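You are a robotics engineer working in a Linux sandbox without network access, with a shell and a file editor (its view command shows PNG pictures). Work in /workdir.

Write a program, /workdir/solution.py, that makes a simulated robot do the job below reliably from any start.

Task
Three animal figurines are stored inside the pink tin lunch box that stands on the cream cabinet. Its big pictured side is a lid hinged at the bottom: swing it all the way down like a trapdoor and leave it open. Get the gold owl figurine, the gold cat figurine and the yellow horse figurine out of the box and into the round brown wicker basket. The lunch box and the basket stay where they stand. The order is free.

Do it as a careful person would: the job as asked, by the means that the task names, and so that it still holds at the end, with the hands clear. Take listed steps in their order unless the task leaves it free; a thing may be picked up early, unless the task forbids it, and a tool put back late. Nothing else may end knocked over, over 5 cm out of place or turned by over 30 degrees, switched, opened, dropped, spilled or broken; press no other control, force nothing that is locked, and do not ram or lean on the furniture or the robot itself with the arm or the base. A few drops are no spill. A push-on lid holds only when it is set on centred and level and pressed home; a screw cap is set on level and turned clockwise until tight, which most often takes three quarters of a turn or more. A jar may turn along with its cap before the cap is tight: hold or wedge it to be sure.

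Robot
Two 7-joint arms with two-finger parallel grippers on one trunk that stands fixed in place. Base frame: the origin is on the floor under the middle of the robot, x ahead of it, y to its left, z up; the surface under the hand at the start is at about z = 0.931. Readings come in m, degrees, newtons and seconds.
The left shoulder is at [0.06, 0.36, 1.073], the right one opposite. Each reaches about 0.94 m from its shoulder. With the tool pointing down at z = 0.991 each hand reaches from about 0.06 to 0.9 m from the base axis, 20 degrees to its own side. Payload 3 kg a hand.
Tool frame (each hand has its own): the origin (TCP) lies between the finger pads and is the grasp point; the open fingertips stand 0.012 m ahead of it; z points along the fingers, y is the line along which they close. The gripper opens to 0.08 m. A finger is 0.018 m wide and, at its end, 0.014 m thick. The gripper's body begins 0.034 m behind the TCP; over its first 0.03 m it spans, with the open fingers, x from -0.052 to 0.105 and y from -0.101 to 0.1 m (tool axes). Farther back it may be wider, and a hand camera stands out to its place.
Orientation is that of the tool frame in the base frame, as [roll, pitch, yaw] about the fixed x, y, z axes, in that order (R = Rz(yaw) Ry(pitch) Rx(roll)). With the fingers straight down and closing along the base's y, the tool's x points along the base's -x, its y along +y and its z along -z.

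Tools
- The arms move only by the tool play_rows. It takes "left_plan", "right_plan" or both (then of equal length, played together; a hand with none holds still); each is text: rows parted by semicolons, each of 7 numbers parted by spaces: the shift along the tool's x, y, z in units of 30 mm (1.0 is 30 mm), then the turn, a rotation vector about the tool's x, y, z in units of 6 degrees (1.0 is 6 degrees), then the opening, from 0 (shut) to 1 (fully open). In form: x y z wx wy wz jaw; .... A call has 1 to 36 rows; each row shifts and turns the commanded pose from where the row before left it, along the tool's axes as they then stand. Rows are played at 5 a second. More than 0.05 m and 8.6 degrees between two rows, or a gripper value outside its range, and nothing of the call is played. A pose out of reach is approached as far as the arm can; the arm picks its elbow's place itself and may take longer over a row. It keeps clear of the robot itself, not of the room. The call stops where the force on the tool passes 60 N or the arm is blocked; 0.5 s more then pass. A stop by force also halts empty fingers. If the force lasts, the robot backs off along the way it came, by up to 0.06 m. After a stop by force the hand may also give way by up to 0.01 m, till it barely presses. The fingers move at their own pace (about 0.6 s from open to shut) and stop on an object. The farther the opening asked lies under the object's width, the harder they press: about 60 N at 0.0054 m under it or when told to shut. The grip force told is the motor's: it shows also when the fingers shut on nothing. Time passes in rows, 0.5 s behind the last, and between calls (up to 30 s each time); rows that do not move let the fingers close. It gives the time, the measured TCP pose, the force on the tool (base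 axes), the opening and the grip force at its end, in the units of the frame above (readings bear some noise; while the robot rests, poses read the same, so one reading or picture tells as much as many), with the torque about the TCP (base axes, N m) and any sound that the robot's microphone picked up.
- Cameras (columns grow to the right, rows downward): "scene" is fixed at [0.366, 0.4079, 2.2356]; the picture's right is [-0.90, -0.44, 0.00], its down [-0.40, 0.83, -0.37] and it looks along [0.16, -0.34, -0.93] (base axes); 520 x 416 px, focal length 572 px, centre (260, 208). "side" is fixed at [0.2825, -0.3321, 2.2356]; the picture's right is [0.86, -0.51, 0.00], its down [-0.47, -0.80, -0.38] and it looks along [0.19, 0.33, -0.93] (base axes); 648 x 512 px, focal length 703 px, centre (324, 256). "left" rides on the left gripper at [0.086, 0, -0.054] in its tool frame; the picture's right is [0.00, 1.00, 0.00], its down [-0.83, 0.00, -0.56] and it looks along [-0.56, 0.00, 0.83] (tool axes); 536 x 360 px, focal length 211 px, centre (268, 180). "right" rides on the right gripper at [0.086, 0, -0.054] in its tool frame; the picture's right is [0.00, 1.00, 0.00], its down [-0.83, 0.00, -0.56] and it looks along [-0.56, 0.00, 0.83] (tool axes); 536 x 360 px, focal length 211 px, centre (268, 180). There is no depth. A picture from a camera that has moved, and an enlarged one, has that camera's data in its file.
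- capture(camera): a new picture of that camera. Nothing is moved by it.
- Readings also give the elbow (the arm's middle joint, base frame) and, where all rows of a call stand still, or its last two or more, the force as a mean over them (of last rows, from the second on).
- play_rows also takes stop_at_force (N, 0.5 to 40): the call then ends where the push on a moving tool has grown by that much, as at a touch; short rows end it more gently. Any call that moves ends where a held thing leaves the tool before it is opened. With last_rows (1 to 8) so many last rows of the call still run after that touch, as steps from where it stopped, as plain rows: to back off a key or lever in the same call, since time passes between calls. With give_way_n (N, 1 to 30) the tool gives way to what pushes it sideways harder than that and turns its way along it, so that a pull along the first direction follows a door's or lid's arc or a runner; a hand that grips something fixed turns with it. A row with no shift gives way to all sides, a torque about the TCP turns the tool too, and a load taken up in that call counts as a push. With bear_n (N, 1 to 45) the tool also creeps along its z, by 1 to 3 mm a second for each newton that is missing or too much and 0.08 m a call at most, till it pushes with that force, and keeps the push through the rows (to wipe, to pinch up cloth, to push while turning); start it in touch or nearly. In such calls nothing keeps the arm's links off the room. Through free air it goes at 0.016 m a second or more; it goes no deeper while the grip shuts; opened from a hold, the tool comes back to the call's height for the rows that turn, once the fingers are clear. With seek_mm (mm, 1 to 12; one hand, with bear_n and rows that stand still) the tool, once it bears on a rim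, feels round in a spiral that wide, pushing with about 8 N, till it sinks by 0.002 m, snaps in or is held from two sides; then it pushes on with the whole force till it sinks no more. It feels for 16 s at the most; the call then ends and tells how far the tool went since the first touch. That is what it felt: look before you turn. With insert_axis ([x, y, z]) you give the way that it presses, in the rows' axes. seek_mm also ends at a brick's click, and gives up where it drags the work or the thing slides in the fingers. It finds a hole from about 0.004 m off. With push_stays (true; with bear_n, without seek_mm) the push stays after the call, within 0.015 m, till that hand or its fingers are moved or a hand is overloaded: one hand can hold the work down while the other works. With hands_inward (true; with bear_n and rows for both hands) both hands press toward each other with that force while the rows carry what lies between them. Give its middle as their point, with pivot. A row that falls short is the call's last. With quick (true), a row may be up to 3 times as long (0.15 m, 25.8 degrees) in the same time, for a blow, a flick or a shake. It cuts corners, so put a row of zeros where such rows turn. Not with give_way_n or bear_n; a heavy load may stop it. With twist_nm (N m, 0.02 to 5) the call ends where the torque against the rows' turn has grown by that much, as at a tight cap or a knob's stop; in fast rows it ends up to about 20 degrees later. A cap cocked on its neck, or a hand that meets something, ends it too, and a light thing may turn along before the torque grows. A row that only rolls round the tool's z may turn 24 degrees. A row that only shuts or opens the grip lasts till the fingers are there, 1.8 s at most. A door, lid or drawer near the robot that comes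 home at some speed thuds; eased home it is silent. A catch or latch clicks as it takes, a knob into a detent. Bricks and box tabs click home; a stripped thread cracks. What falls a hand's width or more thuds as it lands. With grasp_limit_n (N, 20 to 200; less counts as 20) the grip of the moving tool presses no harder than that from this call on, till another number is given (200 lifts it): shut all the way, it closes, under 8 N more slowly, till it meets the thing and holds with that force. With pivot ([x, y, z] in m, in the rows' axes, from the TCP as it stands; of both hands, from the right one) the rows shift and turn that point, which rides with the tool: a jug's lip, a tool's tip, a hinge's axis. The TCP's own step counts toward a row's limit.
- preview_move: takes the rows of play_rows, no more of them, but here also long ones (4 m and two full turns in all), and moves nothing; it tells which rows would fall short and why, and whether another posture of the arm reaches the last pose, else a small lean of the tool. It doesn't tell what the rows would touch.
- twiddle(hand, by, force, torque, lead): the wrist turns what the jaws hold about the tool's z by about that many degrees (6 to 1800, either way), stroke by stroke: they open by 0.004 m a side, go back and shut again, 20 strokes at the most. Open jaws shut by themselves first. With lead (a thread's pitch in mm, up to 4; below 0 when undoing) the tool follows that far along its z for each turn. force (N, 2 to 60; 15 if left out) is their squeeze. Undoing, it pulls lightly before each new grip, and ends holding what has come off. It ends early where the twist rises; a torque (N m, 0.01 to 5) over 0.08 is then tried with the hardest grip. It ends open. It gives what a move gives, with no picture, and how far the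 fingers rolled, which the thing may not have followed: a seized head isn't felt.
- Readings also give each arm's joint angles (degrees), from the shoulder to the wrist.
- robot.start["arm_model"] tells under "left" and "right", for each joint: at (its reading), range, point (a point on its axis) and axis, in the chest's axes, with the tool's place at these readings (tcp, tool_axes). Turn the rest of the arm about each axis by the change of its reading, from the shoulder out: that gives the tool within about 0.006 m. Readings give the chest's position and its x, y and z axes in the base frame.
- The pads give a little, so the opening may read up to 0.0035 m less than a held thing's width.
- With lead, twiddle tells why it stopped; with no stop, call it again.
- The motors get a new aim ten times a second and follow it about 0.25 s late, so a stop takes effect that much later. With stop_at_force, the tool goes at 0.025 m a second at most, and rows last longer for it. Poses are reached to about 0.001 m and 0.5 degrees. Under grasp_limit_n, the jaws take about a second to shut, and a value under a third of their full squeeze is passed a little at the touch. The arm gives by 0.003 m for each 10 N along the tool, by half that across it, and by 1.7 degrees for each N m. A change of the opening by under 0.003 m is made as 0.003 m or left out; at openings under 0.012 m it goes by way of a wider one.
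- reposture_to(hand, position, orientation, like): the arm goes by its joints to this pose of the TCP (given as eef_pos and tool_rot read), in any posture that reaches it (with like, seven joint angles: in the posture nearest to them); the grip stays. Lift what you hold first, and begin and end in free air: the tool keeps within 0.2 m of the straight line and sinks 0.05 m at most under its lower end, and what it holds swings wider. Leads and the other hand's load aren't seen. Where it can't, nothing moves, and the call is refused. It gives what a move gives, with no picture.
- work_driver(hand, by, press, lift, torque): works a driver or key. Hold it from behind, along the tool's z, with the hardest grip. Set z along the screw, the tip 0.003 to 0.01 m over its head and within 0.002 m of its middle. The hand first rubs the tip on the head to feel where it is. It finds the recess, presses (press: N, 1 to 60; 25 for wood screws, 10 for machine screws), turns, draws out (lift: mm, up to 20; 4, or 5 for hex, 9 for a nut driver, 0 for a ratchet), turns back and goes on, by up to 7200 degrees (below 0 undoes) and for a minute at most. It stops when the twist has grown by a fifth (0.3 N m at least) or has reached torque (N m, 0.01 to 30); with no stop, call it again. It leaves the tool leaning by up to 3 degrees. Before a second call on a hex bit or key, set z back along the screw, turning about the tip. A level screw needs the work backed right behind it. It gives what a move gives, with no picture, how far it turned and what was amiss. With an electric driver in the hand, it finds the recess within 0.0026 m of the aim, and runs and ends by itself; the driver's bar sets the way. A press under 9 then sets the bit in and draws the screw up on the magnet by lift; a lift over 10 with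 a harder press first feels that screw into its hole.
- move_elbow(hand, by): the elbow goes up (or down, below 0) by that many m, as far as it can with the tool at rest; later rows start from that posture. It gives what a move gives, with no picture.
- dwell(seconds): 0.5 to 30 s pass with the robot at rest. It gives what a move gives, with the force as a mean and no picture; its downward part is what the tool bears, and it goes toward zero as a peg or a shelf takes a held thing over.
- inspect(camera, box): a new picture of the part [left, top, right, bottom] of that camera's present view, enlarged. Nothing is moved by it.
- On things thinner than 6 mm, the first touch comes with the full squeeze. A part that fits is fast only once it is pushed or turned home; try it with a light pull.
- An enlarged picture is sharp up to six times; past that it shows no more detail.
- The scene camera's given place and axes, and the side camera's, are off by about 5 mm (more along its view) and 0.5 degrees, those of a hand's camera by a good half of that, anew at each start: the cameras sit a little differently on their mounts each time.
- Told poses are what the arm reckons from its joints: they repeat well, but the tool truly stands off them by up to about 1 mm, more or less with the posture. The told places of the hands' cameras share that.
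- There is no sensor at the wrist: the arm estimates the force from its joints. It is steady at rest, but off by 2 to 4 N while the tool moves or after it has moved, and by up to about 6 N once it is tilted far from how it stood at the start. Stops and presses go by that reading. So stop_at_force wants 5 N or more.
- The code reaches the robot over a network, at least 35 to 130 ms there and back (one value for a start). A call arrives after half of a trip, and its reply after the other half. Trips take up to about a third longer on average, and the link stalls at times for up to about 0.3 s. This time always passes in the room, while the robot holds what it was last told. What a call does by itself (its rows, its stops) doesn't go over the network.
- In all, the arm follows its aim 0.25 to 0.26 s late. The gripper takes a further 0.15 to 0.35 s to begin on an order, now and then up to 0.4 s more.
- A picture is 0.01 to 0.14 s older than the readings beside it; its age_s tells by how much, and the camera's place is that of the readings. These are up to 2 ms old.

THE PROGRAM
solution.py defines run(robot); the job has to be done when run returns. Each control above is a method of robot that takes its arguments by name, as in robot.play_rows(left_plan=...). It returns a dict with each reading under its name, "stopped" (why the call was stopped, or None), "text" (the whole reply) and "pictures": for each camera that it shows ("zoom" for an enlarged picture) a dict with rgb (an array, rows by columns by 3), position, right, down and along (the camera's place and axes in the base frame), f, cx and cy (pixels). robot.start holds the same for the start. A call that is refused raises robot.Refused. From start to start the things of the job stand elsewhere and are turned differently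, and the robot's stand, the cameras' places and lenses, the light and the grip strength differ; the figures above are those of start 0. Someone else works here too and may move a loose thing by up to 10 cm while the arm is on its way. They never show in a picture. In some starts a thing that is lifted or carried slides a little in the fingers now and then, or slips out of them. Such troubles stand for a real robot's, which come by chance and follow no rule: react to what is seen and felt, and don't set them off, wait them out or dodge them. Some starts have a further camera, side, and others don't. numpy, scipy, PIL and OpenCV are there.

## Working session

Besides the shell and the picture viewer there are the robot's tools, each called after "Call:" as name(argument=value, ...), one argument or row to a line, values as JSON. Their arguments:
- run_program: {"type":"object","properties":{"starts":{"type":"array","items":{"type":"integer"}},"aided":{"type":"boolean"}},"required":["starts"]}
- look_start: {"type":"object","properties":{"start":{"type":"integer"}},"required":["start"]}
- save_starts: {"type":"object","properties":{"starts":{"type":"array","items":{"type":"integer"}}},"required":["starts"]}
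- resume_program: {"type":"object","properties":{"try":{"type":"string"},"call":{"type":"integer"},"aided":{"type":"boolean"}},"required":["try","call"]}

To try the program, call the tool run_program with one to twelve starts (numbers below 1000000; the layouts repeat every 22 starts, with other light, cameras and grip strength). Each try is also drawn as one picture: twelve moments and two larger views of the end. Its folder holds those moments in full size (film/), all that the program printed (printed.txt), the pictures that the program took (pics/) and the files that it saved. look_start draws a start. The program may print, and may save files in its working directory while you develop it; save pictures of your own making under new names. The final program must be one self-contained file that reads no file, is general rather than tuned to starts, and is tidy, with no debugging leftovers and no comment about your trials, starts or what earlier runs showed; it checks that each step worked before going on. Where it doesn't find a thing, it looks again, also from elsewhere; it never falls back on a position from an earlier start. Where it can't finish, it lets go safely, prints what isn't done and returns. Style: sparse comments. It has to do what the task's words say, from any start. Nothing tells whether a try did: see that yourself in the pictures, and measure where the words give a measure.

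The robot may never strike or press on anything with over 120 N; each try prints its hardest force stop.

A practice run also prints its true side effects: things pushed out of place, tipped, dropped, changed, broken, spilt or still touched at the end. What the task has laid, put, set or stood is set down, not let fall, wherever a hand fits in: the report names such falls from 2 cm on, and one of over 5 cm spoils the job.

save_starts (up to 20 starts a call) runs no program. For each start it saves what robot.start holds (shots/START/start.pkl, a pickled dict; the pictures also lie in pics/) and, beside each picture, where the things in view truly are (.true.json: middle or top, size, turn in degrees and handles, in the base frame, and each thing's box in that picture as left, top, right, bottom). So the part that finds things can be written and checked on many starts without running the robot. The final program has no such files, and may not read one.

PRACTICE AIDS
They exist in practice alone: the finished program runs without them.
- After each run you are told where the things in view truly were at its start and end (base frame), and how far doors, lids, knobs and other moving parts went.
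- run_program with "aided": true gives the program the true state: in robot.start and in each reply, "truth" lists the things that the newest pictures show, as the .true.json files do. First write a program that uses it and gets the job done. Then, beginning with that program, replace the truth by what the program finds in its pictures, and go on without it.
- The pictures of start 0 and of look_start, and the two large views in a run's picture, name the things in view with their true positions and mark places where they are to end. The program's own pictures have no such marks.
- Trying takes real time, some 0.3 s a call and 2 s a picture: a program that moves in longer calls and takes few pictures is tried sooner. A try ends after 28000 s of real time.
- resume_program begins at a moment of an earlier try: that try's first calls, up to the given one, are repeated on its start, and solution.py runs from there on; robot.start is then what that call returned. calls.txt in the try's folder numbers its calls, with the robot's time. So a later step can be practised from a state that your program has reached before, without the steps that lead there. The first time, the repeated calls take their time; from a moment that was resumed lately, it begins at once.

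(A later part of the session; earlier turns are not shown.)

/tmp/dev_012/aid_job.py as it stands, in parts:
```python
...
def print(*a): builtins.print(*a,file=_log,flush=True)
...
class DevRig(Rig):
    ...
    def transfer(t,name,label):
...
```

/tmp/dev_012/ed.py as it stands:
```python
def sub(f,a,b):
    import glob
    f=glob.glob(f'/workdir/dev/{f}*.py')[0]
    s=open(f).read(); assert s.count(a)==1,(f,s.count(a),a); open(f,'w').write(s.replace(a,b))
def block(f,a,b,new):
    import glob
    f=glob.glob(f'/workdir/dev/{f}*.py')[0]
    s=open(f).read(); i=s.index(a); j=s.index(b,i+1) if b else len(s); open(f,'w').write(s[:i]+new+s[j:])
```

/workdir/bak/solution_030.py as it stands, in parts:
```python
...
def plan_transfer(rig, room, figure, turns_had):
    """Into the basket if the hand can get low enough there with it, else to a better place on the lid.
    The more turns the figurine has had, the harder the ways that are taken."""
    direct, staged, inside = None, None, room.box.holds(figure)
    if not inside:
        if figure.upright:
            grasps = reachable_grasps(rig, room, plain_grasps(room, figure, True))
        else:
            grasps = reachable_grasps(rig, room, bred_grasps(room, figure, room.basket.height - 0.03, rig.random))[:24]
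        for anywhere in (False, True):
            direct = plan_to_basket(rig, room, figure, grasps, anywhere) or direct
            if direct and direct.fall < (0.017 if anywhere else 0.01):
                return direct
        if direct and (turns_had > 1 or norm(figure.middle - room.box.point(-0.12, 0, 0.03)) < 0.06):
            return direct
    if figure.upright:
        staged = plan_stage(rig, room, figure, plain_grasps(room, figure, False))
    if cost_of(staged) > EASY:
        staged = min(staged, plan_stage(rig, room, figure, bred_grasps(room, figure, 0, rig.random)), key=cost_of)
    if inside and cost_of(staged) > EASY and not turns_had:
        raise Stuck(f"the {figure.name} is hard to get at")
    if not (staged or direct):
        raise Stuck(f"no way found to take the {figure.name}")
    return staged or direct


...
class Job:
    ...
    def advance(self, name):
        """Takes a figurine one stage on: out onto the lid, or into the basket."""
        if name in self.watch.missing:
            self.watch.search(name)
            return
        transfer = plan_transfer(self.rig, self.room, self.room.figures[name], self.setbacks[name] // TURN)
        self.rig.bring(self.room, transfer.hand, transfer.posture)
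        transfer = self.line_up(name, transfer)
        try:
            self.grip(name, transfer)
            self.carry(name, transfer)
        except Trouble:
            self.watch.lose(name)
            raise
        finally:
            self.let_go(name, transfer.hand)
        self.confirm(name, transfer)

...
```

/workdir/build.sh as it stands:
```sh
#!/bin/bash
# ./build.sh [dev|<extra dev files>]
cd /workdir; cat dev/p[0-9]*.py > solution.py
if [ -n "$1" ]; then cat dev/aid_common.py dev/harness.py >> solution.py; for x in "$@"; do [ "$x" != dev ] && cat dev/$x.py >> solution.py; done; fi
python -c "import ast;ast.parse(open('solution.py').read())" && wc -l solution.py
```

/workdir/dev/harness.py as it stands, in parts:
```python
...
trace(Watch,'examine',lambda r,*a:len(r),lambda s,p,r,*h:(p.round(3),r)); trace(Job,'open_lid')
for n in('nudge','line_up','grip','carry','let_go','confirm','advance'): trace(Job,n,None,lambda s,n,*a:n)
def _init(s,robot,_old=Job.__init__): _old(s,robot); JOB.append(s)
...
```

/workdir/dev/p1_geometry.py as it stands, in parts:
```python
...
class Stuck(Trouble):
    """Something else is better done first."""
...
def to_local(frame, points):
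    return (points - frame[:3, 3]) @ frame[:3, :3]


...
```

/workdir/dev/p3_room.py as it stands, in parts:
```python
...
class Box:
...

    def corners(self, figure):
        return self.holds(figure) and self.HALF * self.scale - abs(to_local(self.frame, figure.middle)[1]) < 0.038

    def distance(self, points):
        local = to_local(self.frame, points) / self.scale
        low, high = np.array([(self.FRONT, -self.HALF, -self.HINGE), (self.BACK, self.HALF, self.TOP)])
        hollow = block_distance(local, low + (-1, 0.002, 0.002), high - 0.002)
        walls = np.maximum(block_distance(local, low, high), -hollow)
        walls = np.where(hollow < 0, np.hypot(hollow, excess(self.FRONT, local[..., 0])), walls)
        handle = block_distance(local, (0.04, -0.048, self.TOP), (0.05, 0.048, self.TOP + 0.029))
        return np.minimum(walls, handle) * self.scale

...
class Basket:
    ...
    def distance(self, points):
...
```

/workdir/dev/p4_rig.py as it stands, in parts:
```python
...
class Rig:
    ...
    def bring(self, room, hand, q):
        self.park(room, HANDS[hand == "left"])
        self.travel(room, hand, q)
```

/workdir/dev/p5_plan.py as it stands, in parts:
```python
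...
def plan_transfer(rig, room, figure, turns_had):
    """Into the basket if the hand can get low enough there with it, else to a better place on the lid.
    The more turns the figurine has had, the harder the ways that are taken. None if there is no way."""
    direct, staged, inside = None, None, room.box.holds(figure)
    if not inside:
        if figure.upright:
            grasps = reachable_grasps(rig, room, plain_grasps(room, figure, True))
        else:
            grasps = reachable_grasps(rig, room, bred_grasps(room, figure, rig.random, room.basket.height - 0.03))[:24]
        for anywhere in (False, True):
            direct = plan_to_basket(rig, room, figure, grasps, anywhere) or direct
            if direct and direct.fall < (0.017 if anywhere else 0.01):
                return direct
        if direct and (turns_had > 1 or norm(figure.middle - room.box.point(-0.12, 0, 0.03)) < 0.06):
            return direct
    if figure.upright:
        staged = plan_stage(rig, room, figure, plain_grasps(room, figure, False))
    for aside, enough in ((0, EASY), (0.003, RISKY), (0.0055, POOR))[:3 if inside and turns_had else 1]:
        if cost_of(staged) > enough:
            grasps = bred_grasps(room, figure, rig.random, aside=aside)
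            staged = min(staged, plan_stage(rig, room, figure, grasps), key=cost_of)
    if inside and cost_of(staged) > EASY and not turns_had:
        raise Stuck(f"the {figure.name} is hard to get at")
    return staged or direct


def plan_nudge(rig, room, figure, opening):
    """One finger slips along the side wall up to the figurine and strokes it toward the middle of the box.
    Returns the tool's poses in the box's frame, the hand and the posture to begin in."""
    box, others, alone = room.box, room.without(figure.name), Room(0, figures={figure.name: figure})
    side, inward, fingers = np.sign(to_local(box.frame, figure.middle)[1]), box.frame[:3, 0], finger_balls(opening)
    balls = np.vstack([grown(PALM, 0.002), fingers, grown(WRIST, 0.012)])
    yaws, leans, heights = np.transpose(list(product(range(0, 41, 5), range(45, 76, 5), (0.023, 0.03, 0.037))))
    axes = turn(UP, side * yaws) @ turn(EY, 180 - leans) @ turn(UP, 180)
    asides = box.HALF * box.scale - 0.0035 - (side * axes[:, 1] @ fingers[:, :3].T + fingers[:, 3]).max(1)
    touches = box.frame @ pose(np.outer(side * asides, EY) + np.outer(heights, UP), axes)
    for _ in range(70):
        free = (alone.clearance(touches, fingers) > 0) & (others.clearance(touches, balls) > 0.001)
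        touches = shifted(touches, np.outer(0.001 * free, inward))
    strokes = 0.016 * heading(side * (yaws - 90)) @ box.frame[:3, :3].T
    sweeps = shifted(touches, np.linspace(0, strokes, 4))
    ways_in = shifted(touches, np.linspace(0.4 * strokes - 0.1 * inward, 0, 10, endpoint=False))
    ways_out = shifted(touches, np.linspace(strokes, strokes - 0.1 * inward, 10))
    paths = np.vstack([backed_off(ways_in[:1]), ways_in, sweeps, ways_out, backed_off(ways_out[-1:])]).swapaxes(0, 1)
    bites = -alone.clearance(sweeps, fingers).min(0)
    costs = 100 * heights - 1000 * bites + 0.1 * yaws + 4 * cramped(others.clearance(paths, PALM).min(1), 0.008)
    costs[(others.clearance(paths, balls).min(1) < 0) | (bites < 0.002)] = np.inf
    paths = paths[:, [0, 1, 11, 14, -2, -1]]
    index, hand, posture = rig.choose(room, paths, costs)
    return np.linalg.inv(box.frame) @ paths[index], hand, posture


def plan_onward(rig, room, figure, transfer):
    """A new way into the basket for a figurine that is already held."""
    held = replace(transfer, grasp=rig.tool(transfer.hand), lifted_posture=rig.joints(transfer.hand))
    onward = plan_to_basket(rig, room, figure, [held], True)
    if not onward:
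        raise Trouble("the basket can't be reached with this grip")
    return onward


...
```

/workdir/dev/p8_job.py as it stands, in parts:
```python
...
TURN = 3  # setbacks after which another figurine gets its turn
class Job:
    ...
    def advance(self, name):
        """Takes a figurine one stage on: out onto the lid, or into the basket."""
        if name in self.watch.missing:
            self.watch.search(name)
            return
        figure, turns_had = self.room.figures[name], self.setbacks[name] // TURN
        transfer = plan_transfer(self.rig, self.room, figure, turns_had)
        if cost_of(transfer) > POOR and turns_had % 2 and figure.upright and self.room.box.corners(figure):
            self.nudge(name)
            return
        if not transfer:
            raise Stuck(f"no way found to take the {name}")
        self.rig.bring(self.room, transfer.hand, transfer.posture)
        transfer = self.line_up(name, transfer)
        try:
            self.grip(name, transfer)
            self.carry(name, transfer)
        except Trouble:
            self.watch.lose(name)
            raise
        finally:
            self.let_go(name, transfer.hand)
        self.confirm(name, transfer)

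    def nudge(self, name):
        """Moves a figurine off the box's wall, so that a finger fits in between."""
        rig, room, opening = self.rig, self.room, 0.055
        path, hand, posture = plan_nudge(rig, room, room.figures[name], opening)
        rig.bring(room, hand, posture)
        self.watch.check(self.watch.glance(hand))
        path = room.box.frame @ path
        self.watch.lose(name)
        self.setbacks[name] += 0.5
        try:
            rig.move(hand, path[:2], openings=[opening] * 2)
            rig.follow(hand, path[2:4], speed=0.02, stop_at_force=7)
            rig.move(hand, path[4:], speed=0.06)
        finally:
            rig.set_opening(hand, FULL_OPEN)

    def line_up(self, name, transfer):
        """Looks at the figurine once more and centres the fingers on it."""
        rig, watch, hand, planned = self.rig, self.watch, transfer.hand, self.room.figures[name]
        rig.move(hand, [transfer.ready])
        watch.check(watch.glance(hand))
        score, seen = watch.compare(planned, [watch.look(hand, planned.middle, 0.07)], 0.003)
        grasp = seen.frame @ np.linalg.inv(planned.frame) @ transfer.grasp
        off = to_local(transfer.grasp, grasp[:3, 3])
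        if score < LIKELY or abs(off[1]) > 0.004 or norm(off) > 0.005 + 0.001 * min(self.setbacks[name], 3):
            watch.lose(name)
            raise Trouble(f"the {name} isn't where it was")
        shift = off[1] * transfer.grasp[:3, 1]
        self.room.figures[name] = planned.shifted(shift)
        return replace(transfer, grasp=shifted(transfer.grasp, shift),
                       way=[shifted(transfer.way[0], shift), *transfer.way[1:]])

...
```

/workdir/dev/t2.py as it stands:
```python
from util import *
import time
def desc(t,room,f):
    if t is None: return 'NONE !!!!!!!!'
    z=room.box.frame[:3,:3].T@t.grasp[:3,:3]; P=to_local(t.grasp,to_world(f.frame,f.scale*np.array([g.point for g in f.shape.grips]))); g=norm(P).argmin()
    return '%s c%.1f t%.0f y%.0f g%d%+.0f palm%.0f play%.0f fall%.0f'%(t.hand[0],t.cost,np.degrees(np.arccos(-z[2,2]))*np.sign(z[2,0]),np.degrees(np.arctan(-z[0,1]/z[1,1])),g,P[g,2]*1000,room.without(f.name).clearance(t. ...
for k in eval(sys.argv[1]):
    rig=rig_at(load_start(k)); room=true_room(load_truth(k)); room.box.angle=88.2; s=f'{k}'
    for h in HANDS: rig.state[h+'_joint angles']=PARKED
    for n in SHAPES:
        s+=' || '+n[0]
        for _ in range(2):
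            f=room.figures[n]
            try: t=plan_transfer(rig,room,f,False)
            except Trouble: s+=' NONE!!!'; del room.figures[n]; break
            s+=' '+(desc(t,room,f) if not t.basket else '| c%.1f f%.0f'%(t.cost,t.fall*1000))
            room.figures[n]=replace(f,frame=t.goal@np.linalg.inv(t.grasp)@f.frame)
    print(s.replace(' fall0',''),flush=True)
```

```bash
cd /workdir && mkdir -p bak/with_nudge && cp dev/p[0-9]*.py bak/with_nudge/ && cat > /tmp/e.py <<'EOF'
import sys; sys.path.insert(0,'/workdir/dev')
from ed import *
block('p5','def plan_nudge(','def plan_onward(','')
block('p8','    def nudge(self','    def line_up(','')
block('p3','    def corners(self','    def distance(self, points):\n        local = to_local(self.frame, points) / self.scale\n        low','')
block('p8','        figure, turns_had = self.room','        self.rig.bring(self.room, transfer.hand',
'''        transfer = plan_transfer(self.rig, self.room, self.room.figures[name], self.setbacks[name] // TURN)
''')
sub('p5',''' the harder the ways that are taken. None if there is no way."""''',''' the harder the ways that are taken."""''')
sub('p5','''        raise Stuck(f"the {figure.name} is hard to get at")
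    return staged or direct
''','''        raise Stuck(f"the {figure.name} is hard to get at")
    if not (staged or direct):
        raise Stuck(f"no way found to take the {figure.name}")
    return staged or direct
''')
sub('harness',"'nudge',","")
block('x_bold','    def nudge(','    oldg=','')
EOF
python /tmp/e.py && ./build.sh && cat dev/p1_geometry.py dev/p4_rig.py
```

```text
2120 solution.py
"""Open the lunch box and move its three figurines into the basket."""
from contextlib import suppress
from dataclasses import dataclass, field, replace
from itertools import product
from operator import attrgetter, itemgetter

import cv2
import numpy as np
from scipy import ndimage
from scipy.linalg import block_diag
from scipy.sparse.csgraph import dijkstra
from scipy.spatial import ConvexHull
from scipy.spatial.transform import Rotation

EX, EY, UP = np.eye(3)
HANDS = ("left", "right")
FULL_OPEN = 0.08
TIP = 0.012
FINGER = 0.014
PARKED = np.array([-20.0, -63, 0, 143, 0, 100, -20])
ROUGH_TOP = 0.93
SCORE = itemgetter(0)


class Trouble(Exception):
    """A step didn't work."""


class Stuck(Trouble):
    """Something else is better done first."""


class Astray(Trouble):
    """The box or the basket has to be found anew."""


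# ---------------------------------------------------------------- geometry

def norm(v):
    return np.sqrt(np.einsum("...i,...i", v, v))


def unit(v):
    return v / norm(v)[..., None]


def excess(a, b):
    return np.maximum(a - b, 0)


def cramped(gap, wanted):
    """A cost that is 0 where the gap is as wide as wanted, and 1 where it is closed."""
    return excess(1, gap / wanted) ** 2


def heading(degrees):
    a = np.radians(degrees)
    return np.stack([np.cos(a), np.sin(a), np.zeros_like(a)], -1)


def turn(axis, degrees):
    return Rotation.from_rotvec(np.multiply.outer(degrees, axis), degrees=True).as_matrix()


def pose(place, axes=np.eye(3)):
    out = np.zeros(np.broadcast_shapes(np.shape(place)[:-1], axes.shape[:-2]) + (4, 4))
    out[..., :3, :3], out[..., :3, 3], out[..., 3, 3] = axes, place, 1
    return out


def aim(place, z, x):
    z = unit(z)
    x = unit(x - z * (x @ z))
    return pose(place, np.column_stack([x, np.cross(z, x), z]))


def shifted(frame, by):
    return pose(frame[..., :3, 3] + by, frame[..., :3, :3])


def to_world(frame, points):
    return points @ np.swapaxes(frame[..., :3, :3], -1, -2) + frame[..., None, :3, 3]


def to_local(frame, points):
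    return (points - frame[:3, 3]) @ frame[:3, :3]


def twist(a, b):
    """Rotation vector in degrees that leads from frame a to frame b, in a's axes."""
    return Rotation.from_matrix(a[:3, :3].T @ b[:3, :3]).as_rotvec(degrees=True)


def between(a, b, count):
    share = np.arange(1, count + 1) / count
    places = a[:3, 3] + np.outer(share, b[:3, 3] - a[:3, 3])
    return list(pose(places, a[:3, :3] @ turn(twist(a, b), share)))


def row_of_balls(a, b, radius, count):
    return np.column_stack([np.linspace(a, b, count), np.full(count, radius)])


def placed(frame, balls):
    return np.column_stack([to_world(frame, balls[:, :3]), balls[:, 3]])


def grown(balls, by):
    return balls + (0, 0, 0, by)


def block_distance(points, low, high):
    over = np.maximum(np.asarray(low) - points, points - np.asarray(high))
    deepest = np.maximum(np.maximum(over[..., 0], over[..., 1]), over[..., 2])
    return np.where(deepest > 0, norm(np.maximum(over, 0)), deepest)


def balls_distance(points, balls):
    gap = np.full(points.shape[:-1], np.inf)
    for ball in balls:
        gap = np.minimum(gap, norm(points - ball[:3]) - ball[3])
    return gap


def globe(count):
    height = np.linspace(-1, 1, count)[:, None]
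    return heading(137.5 * np.arange(count)) * np.sqrt(1 - height ** 2) + height * UP


def wrapped(points):
    """Points spread over the convex hull of the given ones, and the normals there."""
    faces, middle = ConvexHull(points).equations, points.mean(0)
    rays = globe(1200) * points.std(0)
    nearness = rays @ faces[:, :3].T / -(faces @ (*middle, 1))
    return middle + rays / nearness.max(1, keepdims=True), faces[nearness.argmax(1), :3]


def ring_strokes(middle, radius, count):
    """Strokes are pairs of points close together; they stand for bits of an edge."""
    return middle + radius * heading(np.linspace(0, 360, count, endpoint=False)[:, None] + (0, 0.5))


def line_strokes(a, b, count):
    share = (np.arange(count) + 0.5)[:, None, None] / count + np.array([[0], [0.001]])
    return a + share * (b - a)


def block_strokes(low, high, eye, counts):
    """Strokes along a block's edges, and how many of the two faces at each are turned to the eye."""
    bounds, strokes, facing = np.array([low, high]), [], []
    for axis, i, j in product(range(3), (0, 1), (0, 1)):
        sides = np.roll([[0, i, j], [1, i, j]], axis, 1)
        ends = bounds[sides, range(3)]
        strokes.append(line_strokes(*ends, counts[axis]))
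        facing += [np.delete((eye > ends[0]) == sides[0], axis).sum()] * counts[axis]
    return np.vstack(strokes), np.array(facing)


# ---------------------------------------------------------------- moving the arms

def find_way(nodes, clear):
    """The nodes to pass from the first one to the second, or None. A link is checked once a way uses it."""
    costs = norm(nodes[:, None] - nodes) ** 2
    for _ in range(80):
        onward, way = dijkstra(costs, indices=1, return_predecessors=True)[1], [0]
        if onward[0] < 0:
            break
        while way[-1] != 1:
            way.append(onward[way[-1]])
        for a, b in zip(way, way[1:]):
            costs[[a, b], [b, a]] *= clear(nodes[a], nodes[b])
        if costs[way[:-1], way[1:]].all():
            stops = [0]
            while stops[-1] != 1:
                stops.append(next(b for b in way[::-1] if clear(nodes[stops[-1]], nodes[b])))
            return list(nodes[stops[1:]])
    return None


class Rig:
    """The robot's controls, with moves that are checked against the room first."""

    def __init__(self, robot):
        self.robot = robot
        self.state = dict(robot.start)
        self.arms = {hand: Arm(hand, robot.start) for hand in HANDS}
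        self.opening = {hand: FULL_OPEN for hand in HANDS}
        self.random = np.random.default_rng(2)

    def call(self, control, **arguments):
        try:
            reply = getattr(self.robot, control)(**arguments)
        except self.robot.Refused as why:
            raise Trouble(f"{control} was refused: {why}") from None
        self.state.update(reply)
        return reply

    def tool(self, hand):
        axes = Rotation.from_euler("xyz", self.state[hand + "_tool_rot"], degrees=True).as_matrix()
        return pose(self.state[hand + "_eef_pos"], axes)

    def joints(self, hand):
        return np.array(self.state[hand + "_joint angles"])

    def width(self, hand):
        return self.state[hand + "_gripper_width"]

    def short_of(self, hand, goal):
        return norm(goal[:3, 3] - self.tool(hand)[:3, 3])

    def play(self, hand, rows, **options):
        """Returns why the rows were stopped, or None."""
        for first in range(0, len(rows), 36):
            plan = "; ".join(" ".join(f"{value:.5f}" for value in row) for row in rows[first:first + 36])
            stopped = self.call("play_rows", **{hand + "_plan": plan}, **options)["stopped"]
            if stopped:
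                return stopped
        return None

    def follow(self, hand, goals, speed=0.12, openings=None, **options):
        """Straight lines through the goals. Returns why the move was stopped, or None."""
        here, rows = self.tool(hand), []
        for index, goal in enumerate(goals):
            if openings is not None:
                self.opening[hand] = openings[index]
            count = max(norm(goal[:3, 3] - here[:3, 3]) / (speed / 5), norm(twist(here, goal)) / 6, 1)
            for step in between(here, goal, int(np.ceil(count))):
                rows.append([*to_local(here, step[:3, 3]) / 0.03, *twist(here, step) / 6,
                             self.opening[hand] / FULL_OPEN])
                here = step
        return self.play(hand, rows, **options)

    def move(self, hand, goals, **options):
        stopped = self.follow(hand, goals, **options)
        if stopped or self.short_of(hand, goals[-1]) > 0.008:
            raise Trouble(stopped or "the hand didn't get where it should")

    def set_opening(self, hand, opening, **options):
        self.opening[hand] = min(opening, FULL_OPEN)
        self.play(hand, [[0] * 6 + [self.opening[hand] / FULL_OPEN]] * 3, **options)

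    def settle(self):
        self.call("dwell", seconds=0.6)

    def balls_before(self, camera):
        """The parts of the robot that may stand in the camera's way."""
        balls = []
        for hand, arm in self.arms.items():
            if hand == camera:
                balls.append(placed(self.tool(hand), grown(finger_balls(self.width(hand)), 0.005)))
            else:
                balls.append(np.column_stack([arm.centres(self.joints(hand)), arm.radii + 0.004]))
        return np.vstack(balls)

    def gaps(self, room, hand, centres, other=None):
        """Gap of each of the arm's balls to the room, the two arm stands and the other arm."""
        idle = HANDS[hand == "left"]
        other = self.joints(idle) if other is None else other
        body = [np.column_stack([self.arms[idle].centres(other), self.arms[idle].radii + 0.02])[::2]]
        body += [row_of_balls(arm.shoulder - 0.2 * UP, arm.shoulder, 0.11, 3) for arm in self.arms.values()]
        gaps = room.distance(centres)
        gaps[:, 6:] = np.minimum(gaps[:, 6:], balls_distance(centres[:, 6:], np.vstack(body)))
        return gaps - self.arms[hand].radii

    def track(self, room, hand, q, paths):
        """Follows each path from its posture. Returns the first and last postures and a cost (inf: no way)."""
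        arm = self.arms[hand]
        q, first, cost = q.copy(), None, np.zeros(len(q))
        for index in range(paths.shape[1]):
            alive = np.flatnonzero(np.isfinite(cost))
            if not len(alive):
                break
            moved, arrived = arm.solve(q[alive], paths[alive, index], 5 if index else 14)
            gap = self.gaps(room, hand, arm.centres(moved), PARKED)[:, :-len(HAND_OUTLINE)].min(1)
            smooth = (np.abs(moved - q[alive]).max(1) < 40) | (index == 0)
            here = arm.strain(moved) + 4 * cramped(gap, 0.06)
            cost[alive] = np.where(arrived & smooth & (gap > 0.012), np.maximum(cost[alive], here), np.inf)
            q[alive] = moved
            first = q.copy() if index == 0 else first
        return first, q, cost

    def best_postures(self, room, hand, paths, tries=12):
        """For each path, the best posture to begin it in, the posture at its end, and the cost."""
        arm = self.arms[hand]
        first, last, cost = np.zeros((len(paths), 7)), np.zeros((len(paths), 7)), np.full(len(paths), np.inf)
        near = np.flatnonzero(arm.within_reach(paths).all(1))
        if len(near):
            guesses = arm.guesses(paths[near, 0], tries)
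            guesses[:, 0] = self.joints(hand)
            starts, ends, costs = self.track(room, hand, guesses.reshape(-1, 7), np.repeat(paths[near], tries, 0))
            costs += 0.003 * norm(starts - self.joints(hand))
            best = costs.reshape(-1, tries).argmin(1) + tries * np.arange(len(near))
            first[near], last[near], cost[near] = starts[best], ends[best], costs[best]
        return first, last, cost

    def choose(self, room, paths, costs, hands=HANDS):
        """The best of the paths, as its index, the hand for it and the posture to begin it in."""
        paths, offers = np.array(paths), []
        for hand in hands:
            first, _, cost = self.best_postures(room, hand, paths)
            index = np.argmin(cost + costs)
            offers.append(((cost + costs)[index], index, hand, first[index]))
        cost, index, hand, q = min(offers, key=SCORE)
        if not np.isfinite(cost):
            raise Trouble("no clear posture reaches there")
        return index, hand, q

    def route(self, room, hand, goal):
        """Postures to pass on a clear way to the goal. Near its ends the way needs less room."""
        def spare(q):
            centres = arm.centres(q)
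            wanted = (tight + 0.15 * norm(centres[:, None] - ends)).min(1) - 0.004
            return (self.gaps(room, hand, centres) - np.minimum(wanted, margin)).min(1)

        def clear(a, b):
            sweep = 4 * norm(np.diff(arm.centres(np.linspace(a, b, 5)), axis=0)).max()
            return all(spare(np.linspace(a, b, int(sweep / step) + 3)).min() > 0 for step in (0.1, 0.02))

        arm, start = self.arms[hand], self.joints(hand)
        ends = arm.centres(np.array([start, goal]))
        tight = self.gaps(room, hand, ends).min(1, keepdims=True)
        for margin, scatter in product((0.045, 0.03, 0.022), (20, 35)):
            if clear(start, goal):
                return [goal]
            vias = start + self.random.uniform(-0.2, 1.2, (500, 1)).clip(0, 1) * (goal - start)
            vias = self.random.normal(vias, self.random.uniform(3, scatter, (500, 1))).clip(arm.low + 10, arm.high - 10)
            way = find_way(np.vstack([start, goal, vias[(spare(vias) > 0.008) & (vias[:, 3] > 45)][:120]]), clear)
            if way:
                return way
        raise Trouble("no clear way for the arm")

    def pass_through(self, hand, via):
        """Goes to a posture, in legs short enough to keep to the checked way. Tells whether it got there."""
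        arm, start = self.arms[hand], self.joints(hand)
        for q in np.linspace(start, via, int(np.ceil((np.abs(via - start).max() - 1) / 45)) + 1)[1:]:
            tool = arm.tool_at(q)
            angles = Rotation.from_matrix(tool[:3, :3]).as_euler("xyz", degrees=True)
            try:
                stopped = self.call("reposture_to", hand=hand, position=tool[:3, 3].tolist(),
                                    orientation=angles.tolist(), like=q.tolist())["stopped"]
            except Trouble:
                self.move(hand, arm.tool_at(np.linspace(self.joints(hand), q, 9)[1:6]))
                return False
            if stopped:
                raise Trouble(stopped)
            if norm(np.subtract(*arm.centres(np.array([self.joints(hand), q])))).max() > 0.06:
                return False
        return True

    def travel(self, room, hand, goal):
        for _ in range(5):
            if all(self.pass_through(hand, via) for via in self.route(room, hand, goal)):
                return
        raise Trouble("the arm didn't take up its posture")

    def parked(self, hand):
        return np.abs(self.joints(hand) - PARKED).max() < 10

    def park(self, room, hand):
        if not self.parked(hand):
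            self.travel(room, hand, PARKED)

    def bring(self, room, hand, q):
        self.park(room, HANDS[hand == "left"])
        self.travel(room, hand, q)
```

```bash
cd /workdir && cat dev/p7_watch.py
```

```text
# ---------------------------------------------------------------- keeping track of the room

LID_ANGLES = (5, 8, 12, 16, 20, 88)
SURE, LIKELY = 0.45, 0.3


class Watch:
    """Finds the things of the job and keeps the room up to date."""

    def __init__(self, rig):
        self.rig = rig
        self.room = Room(ROUGH_TOP)
        self.lenses = rig.robot.start["pictures"]
        self.mount = np.linalg.inv(rig.tool("left")) @ camera_frame(self.lenses["left"])
        self.offsets = np.zeros((len(CAMERAS), 6))
        self.doubt = spread([0.004, 0.004, 0.008, 0.6, 0.6, 0.4] * 2, [0.0025, 0.0025, 0.008, 0.2, 0.2, 0.2] * 2)
        self.uncalibrated = set(HANDS)
        self.trusted = {camera: True for camera in self.lenses if camera not in HANDS}
        self.whites = {}
        self.missing = {}

    def look(self, camera, target=None, radius=None):
        """A new view; with a target, a hand camera's view of it, enlarged."""
        lens = self.lenses[camera]
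        low, high = np.zeros(2), np.array(lens["rgb"].shape[1::-1])
        if target is not None:
            local = to_local(self.rig.tool(camera) @ self.mount, target)
            scale = lens["f"] / max(local[2], 0.02)
            middle = (lens["cx"], lens["cy"]) + scale * local[:2]
            low, high = np.clip(middle - scale * radius, 0, high - 60), np.clip(middle + scale * radius, 60, high)
        picture = self.rig.call("inspect", camera=camera, box=[int(side) for side in (*low, *high)])["pictures"]["zoom"]
        if target is None and camera in self.uncalibrated and self.rig.opening[camera] == FULL_OPEN:
            self.calibrate(camera, picture)
        view = View(camera, picture, self.rig.balls_before(camera))
        view.frame = view.corrected(self.offsets[view.index])
        if self.whites.get(view.index) is None:
            top = lattice(pose(ROUGH_TOP * UP), np.arange(0.4, 0.85, 0.015), np.arange(-0.4, 0.3, 0.015))
            self.whites[view.index] = view.commonest_tone(top)
        if self.whites[view.index] is None:
            view.free[:] = 0
        else:
            view.tones -= self.whites[view.index]
        return view

    def with_cameras(self, thing, *sigmas):
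        return Fit(thing, block_diag(spread(*sigmas), self.doubt), self.offsets)

    def calibrate(self, hand, picture):
        """Finds how the hand's camera sits on its mount, from where it sees the fingers."""
        fingers = self.with_cameras(Fingers(self.rig.tool(hand), self.rig.width(hand)), 0.0002)
        view = View(hand, picture, np.zeros((0, 4)))
        fit = best_fit(fingers, [view], Room(0), (0.005, 0.003, 0.002, 0.0015), 200, 0.94)
        if fit.share > 0.85:
            self.offsets, self.doubt = fit.offsets, fit.covariance[1:, 1:]
            self.uncalibrated.remove(hand)

    def align(self, view):
        """Finds how a fixed camera sits on its mount, and whether its sight is clear, from how it sees the box."""
        prior = self.with_cameras(self.room.box, 0.001, 0.001, 0.001, 0.2, 0.003, 0.5)
        fit = best_fit(prior, [view], self.room, MEDIUM, 40, 0.9)
        self.trusted[CAMERAS[view.index]] = fit.share > 0.7 or fit.count <= 25
        if fit.share > 0.6 and fit.count > 25:
            self.offsets = fit.offsets
        view.frame = view.corrected(self.offsets[view.index])

    def take_box(self, fits, views, least):
        fit = max((fit for fit in fits if fit.thing.angle > 2.5), key=MERIT, default=None)
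        if not fit or fit.share < least:
            raise Astray("the lunch box wasn't found")
        for view in views:
            view.frame = view.corrected(fit.offsets[view.index])
        self.room.move_box(fit.thing)
        return fit

    def find_box(self, views):
        bare = Room(self.room.table, shelf=self.room.shelf)
        rough = max((best_fit(Fit(guess, spread(0.02, 0.02, 0.007, 8, 0.01, 0.01)), views, bare, WIDE, 8)
                     for guess in (guess_box(views, self.room), self.room.box) if guess), key=MERIT).thing
        self.take_box([fit_edges(self.with_cameras(replace(rough, angle=angle), 0.03, 0.03, 0.01, 8, 0.03, 2),
                                 views, bare, NARROW) for angle in LID_ANGLES], views, 0.4)

    def measure_box(self, close, views, least):
        box, fits = self.room.box, []
        for angle in sorted(LID_ANGLES, key=lambda angle: abs(angle - box.angle)):
            prior = self.with_cameras(replace(box, angle=angle), 0.015, 0.015, 0.007, 3, 0.02, 2)
            fits.append(best_fit(prior, close, self.room, MEDIUM, 10, 0.82))
            if fits[-1].share > 0.82 and fits[-1].thing.angle > 2.5:
                break
        self.offsets = self.take_box(fits, views, least).offsets

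    def find_basket(self, views, least=0.45):
        fits = []
        for guess in guess_baskets(views, self.room):
            prior = Fit(guess, spread(0.02, 0.02, 0.003, 0.004))
            fits.append(best_fit(prior, views, self.room, (0.02, 0.012, 0.006, 0.004), 8, 0.75))
            if fits[-1].merit > 0.6:
                break
        fit = max(fits, key=MERIT)
        if fit.merit < least:
            raise Astray("the basket wasn't found")
        self.room.move_basket(fit.thing)

    def find_furniture(self, views):
        steep = [view for view in views if CAMERAS[view.index] in HANDS or view.frame[2, 2] < -0.75]
        frame = shifted(self.room.box.frame, -Box.HINGE * UP)
        self.room.shelf, self.room.top, self.room.edges = find_shelf(steep, frame), frame, find_top(steep, frame)

    def survey(self):
        """Finds box, basket and furniture from afar, then measures the box from close by."""
        room, first_time = self.room, not (self.missing or self.room.figures)
        self.rig.settle()
        far = [self.look(camera) for camera in self.lenses]
        if first_time:
            room.box, room.table = None, ROUGH_TOP
        self.find_box(far)
        if first_time:
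            self.find_furniture(far)
        self.find_basket(far, 0.25)
        wide, close = self.two_views(room.box.point(-0.03, 0, 0.1), 0.17, 50)
        try:
            self.measure_box(close, far + wide, 0.78)
        except Astray:
            self.find_box(wide)
            self.measure_box(close, far + wide, 0.65)
        for view in far:
            if CAMERAS[view.index] not in HANDS:
                self.align(view)
        self.find_basket(far + wide)
        if first_time:
            self.find_furniture(far)
            self.missing = {name: Figure(name, pose(room.box.point(0.03, 0, 0))) for name in SHAPES}

    def two_views(self, target, radius, elevation):
        """Wide and enlarged views of the target from two sides."""
        hand, postures = plan_views(self.rig, self.room, self.mount, target, radius, elevation)
        wide, close = [], []
        for posture in postures:
            self.rig.bring(self.room, hand, posture)
            self.rig.settle()
            wide.append(self.look(hand))
            close.append(self.look(hand, target, radius))
        return wide, close

    def far_views(self):
        return [self.look(camera) for camera, trusted in self.trusted.items() if trusted]

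    def track(self, thing, middle, play, views):
        """Fits a thing anew, with the fixed cameras' help if the views leave doubt. Returns the fit and the views."""
        fit = refit(thing, play, [view for view in views if norm(view.eye - middle) < 0.4], self.room)
        if fit.merit < 0.55:
            views = views + self.far_views()
            fit = refit(thing, play, views, self.room)
        return fit, views

    def check_box(self, views):
        room, play = self.room, spread(0.008, 0.005, 0.0005, 2, 0.001, 1)
        fit, views = self.track(room.box, room.box.point(0, 0, 0.08), play, views)
        if fit.count < 25:
            return
        if fit.share < 0.7:
            swung = max((fit_edges(Fit(replace(room.box, angle=angle), play), views, room, NARROW)
                         for angle in range(8, 89, 8)), key=MERIT)
            fit = swung if swung.merit > fit.merit + 0.15 else fit
        if fit.share < 0.55:
            raise Astray("the lunch box isn't as expected")
        room.move_box(fit.thing)

    def check_basket(self, views):
        basket = self.room.basket
        fit, views = self.track(basket, basket.foot + basket.height * UP, spread(0.012, 0.012, 0.001, 0.001), views)
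        if fit.share > 0.5:
            self.room.move_basket(fit.thing)
        elif fit.count > 25:
            self.find_basket(views)

    def check(self, views):
        self.check_box(views)
        self.check_basket(views)

    def glance(self, hand):
        self.rig.settle()
        return [self.look(hand)]

    def lose(self, name):
        self.missing[name] = self.room.figures.pop(name)

    def regain(self, figure):
        self.room.figures[figure.name] = figure
        del self.missing[figure.name]

    def compare(self, figure, views, play):
        maps = [clues(view, figure.name, self.room, figure.middle) for view in views]
        return refine_figure(figure, views, maps, self.room, play)

    def examine(self, place, radius, hint=None):
        """Checks the figurines known at a place and looks for the missing ones. Returns the doubtful finds."""
        room, doubtful = self.room, []
        target, near = np.append(place[:2], room.table + 0.045), radius < 0.12
        try:
            wide, close = self.two_views(target, radius, 68 if room.basket.covers(place) else 25 if near else 50)
        except Stuck:
            return []
        self.check(wide)
        for name, figure in list(room.figures.items()):
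            if norm(figure.middle - target) < radius and in_sight(figure, close, room):
                score, seen = self.compare(figure, close, 0.004)
                if score < LIKELY:
                    self.lose(name)
                elif near:
                    room.figures[name] = seen
        for name, last in sorted(self.missing.items()):
            score, figure = find_figure(hint if hint and hint.name == name else last, close, room, target, radius)
            if near and score > (LIKELY if room.basket.holds(last) and room.basket.holds(figure) else SURE):
                self.regain(figure)
            elif score > LIKELY:
                doubtful.append((score, figure))
        return doubtful

    def search(self, name):
        """Looks for a missing figurine where it was last, then in the basket, in the box and all over the top."""
        room, last, doubtful = self.room, self.missing[name], []
        front, back, right = room.edges
        zones = lattice(room.top, np.linspace(front, back, 5)[1::2], np.linspace(right, 0.2, 5)[1::2]).reshape(-1, 3)
        places = [(room.box.point(0.02, 0, 0), 0.11), (room.basket.foot, 0.09)]
        places.sort(key=lambda place: norm(place[0] - last.middle))
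        places.insert(int(room.box.holds(last) or room.basket.covers(last.middle)), (last.middle, 0.19))
        places += [(zone, 0.22) for zone in zones[np.argsort(norm(zones - last.middle))]]
        if room.basket.holds(last):
            # Unless it shows beside the basket, it lies hidden under the others.
            places, doubtful = places[:2], [(SURE, last)]
        for place, radius in places:
            for _, hint in self.examine(place, radius):
                if hint.name == name:
                    doubtful += [(score, figure) for score, figure in self.examine(hint.middle, 0.08, hint)
                                 if figure.name == name and norm(figure.middle - hint.middle) < 0.015]
            if name in room.figures:
                return
        if not doubtful:
            raise Stuck(f"the {name} wasn't found")
        self.regain(max(doubtful, key=SCORE)[1])
```

```bash
cd /workdir && export OMP_NUM_THREADS=1 && cat > dev/x_noside.py <<'EOF'

def run(robot,_old=run):
    robot.start['pictures'].pop('side',None)
    builtins.print(list(robot.start['pictures']))
    _old(robot)
EOF
awk 'length>120' solution.py | wc -l; cd dev && (timeout 500 python t2.py "range(0,22,4)" > /tmp/a.txt 2>&1 & timeout 500 python t2.py "range(2,22,4)" > /tmp/b.txt 2>&1 & wait); tail -n 30 /tmp/a.txt | cut -c1-200; tail -n 30 /tmp/b.txt | cut -c1-200
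```

```text
0
0 || h l c3.6 t85 y-0 g0-2 palm9 play10 | c0.3 f0 || c r c2.9 t80 y-8 g0+1 palm11 play4 | c0.4 f0 || o l c3.1 t80 y15 g0+1 palm8 play4 | c0.4 f0
4 || h l c0.7 t80 y1 g0+1 palm14 play10 | c0.4 f0 || c r c1.5 t80 y-7 g0+1 palm10 play4 | c0.6 f0 || o l c2.5 t80 y16 g0+1 palm7 play4 | c0.3 f0
8 || h l c4.3 t-50 y-1 g0+1 palm6 play10 | c0.7 f0 || c l c3.6 t-50 y-16 g0-2 palm9 play4 | c1.7 f0 || o l c3.1 t80 y14 g0+1 palm8 play4 | c2.8 f6
12 || h l c1.0 t80 y0 g0-2 palm11 play10 | c2.2 f3 || c r c1.9 t80 y-7 g0+1 palm12 play4 | c2.5 f3 || o l c2.6 t80 y15 g0+1 palm8 play4 | c5.2 f12
16 || h r c0.6 t80 y1 g0-2 palm12 play10 | c0.4 f0 || c r c2.2 t80 y-14 g0+1 palm9 play4 | c0.3 f0 || o l c2.9 t80 y16 g0+1 palm8 play3 | c0.5 f0
20 || h l c1.2 t80 y0 g0-2 palm12 play10 | c0.3 f0 || c r c2.8 t80 y-8 g0+1 palm10 play3 | c0.4 f0 || o l c3.1 t80 y15 g0+1 palm8 play3 | c0.3 f0
2 || h l c0.6 t80 y-0 g0+1 palm14 play10 | c0.9 f0 || c r c2.1 t80 y-15 g0+1 palm8 play4 | c0.2 f0 || o l c2.3 t80 y15 g0+1 palm8 play4 | c0.8 f0
6 || h r c0.6 t80 y-1 g0-2 palm12 play10 | c0.9 f0 || c r c1.6 t80 y-8 g0-2 palm9 play4 | c1.2 f0 || o l c2.4 t80 y14 g0+1 palm8 play4 | c1.7 f0
10 || h r c0.7 t80 y-0 g0-2 palm12 play10 | c2.1 f3 || c r c3.9 t80 y-8 g0+1 palm11 play2 | c2.5 f3 || o l c3.9 t80 y15 g0+1 palm9 play2 | c4.5 f12
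14 || h l c0.8 t80 y0 g0-2 palm12 play10 | c0.4 f0 || c l c4.3 t80 y-7 g0+1 palm10 play3 | c0.4 f0 || o l c4.3 t85 y15 g0-2 palm10 play3 | c0.9 f0
18 || h l c4.6 t-50 y-0 g0-2 palm5 play10 | c0.3 f0 || c r c6.2 t80 y-8 g0+1 palm11 play3 | c0.3 f0 || o l c4.4 t85 y30 g0+1 palm11 play3 | c0.8 f0
```

```bash
cd /workdir && ./build.sh x_noside
```

```text
2216 solution.py
```

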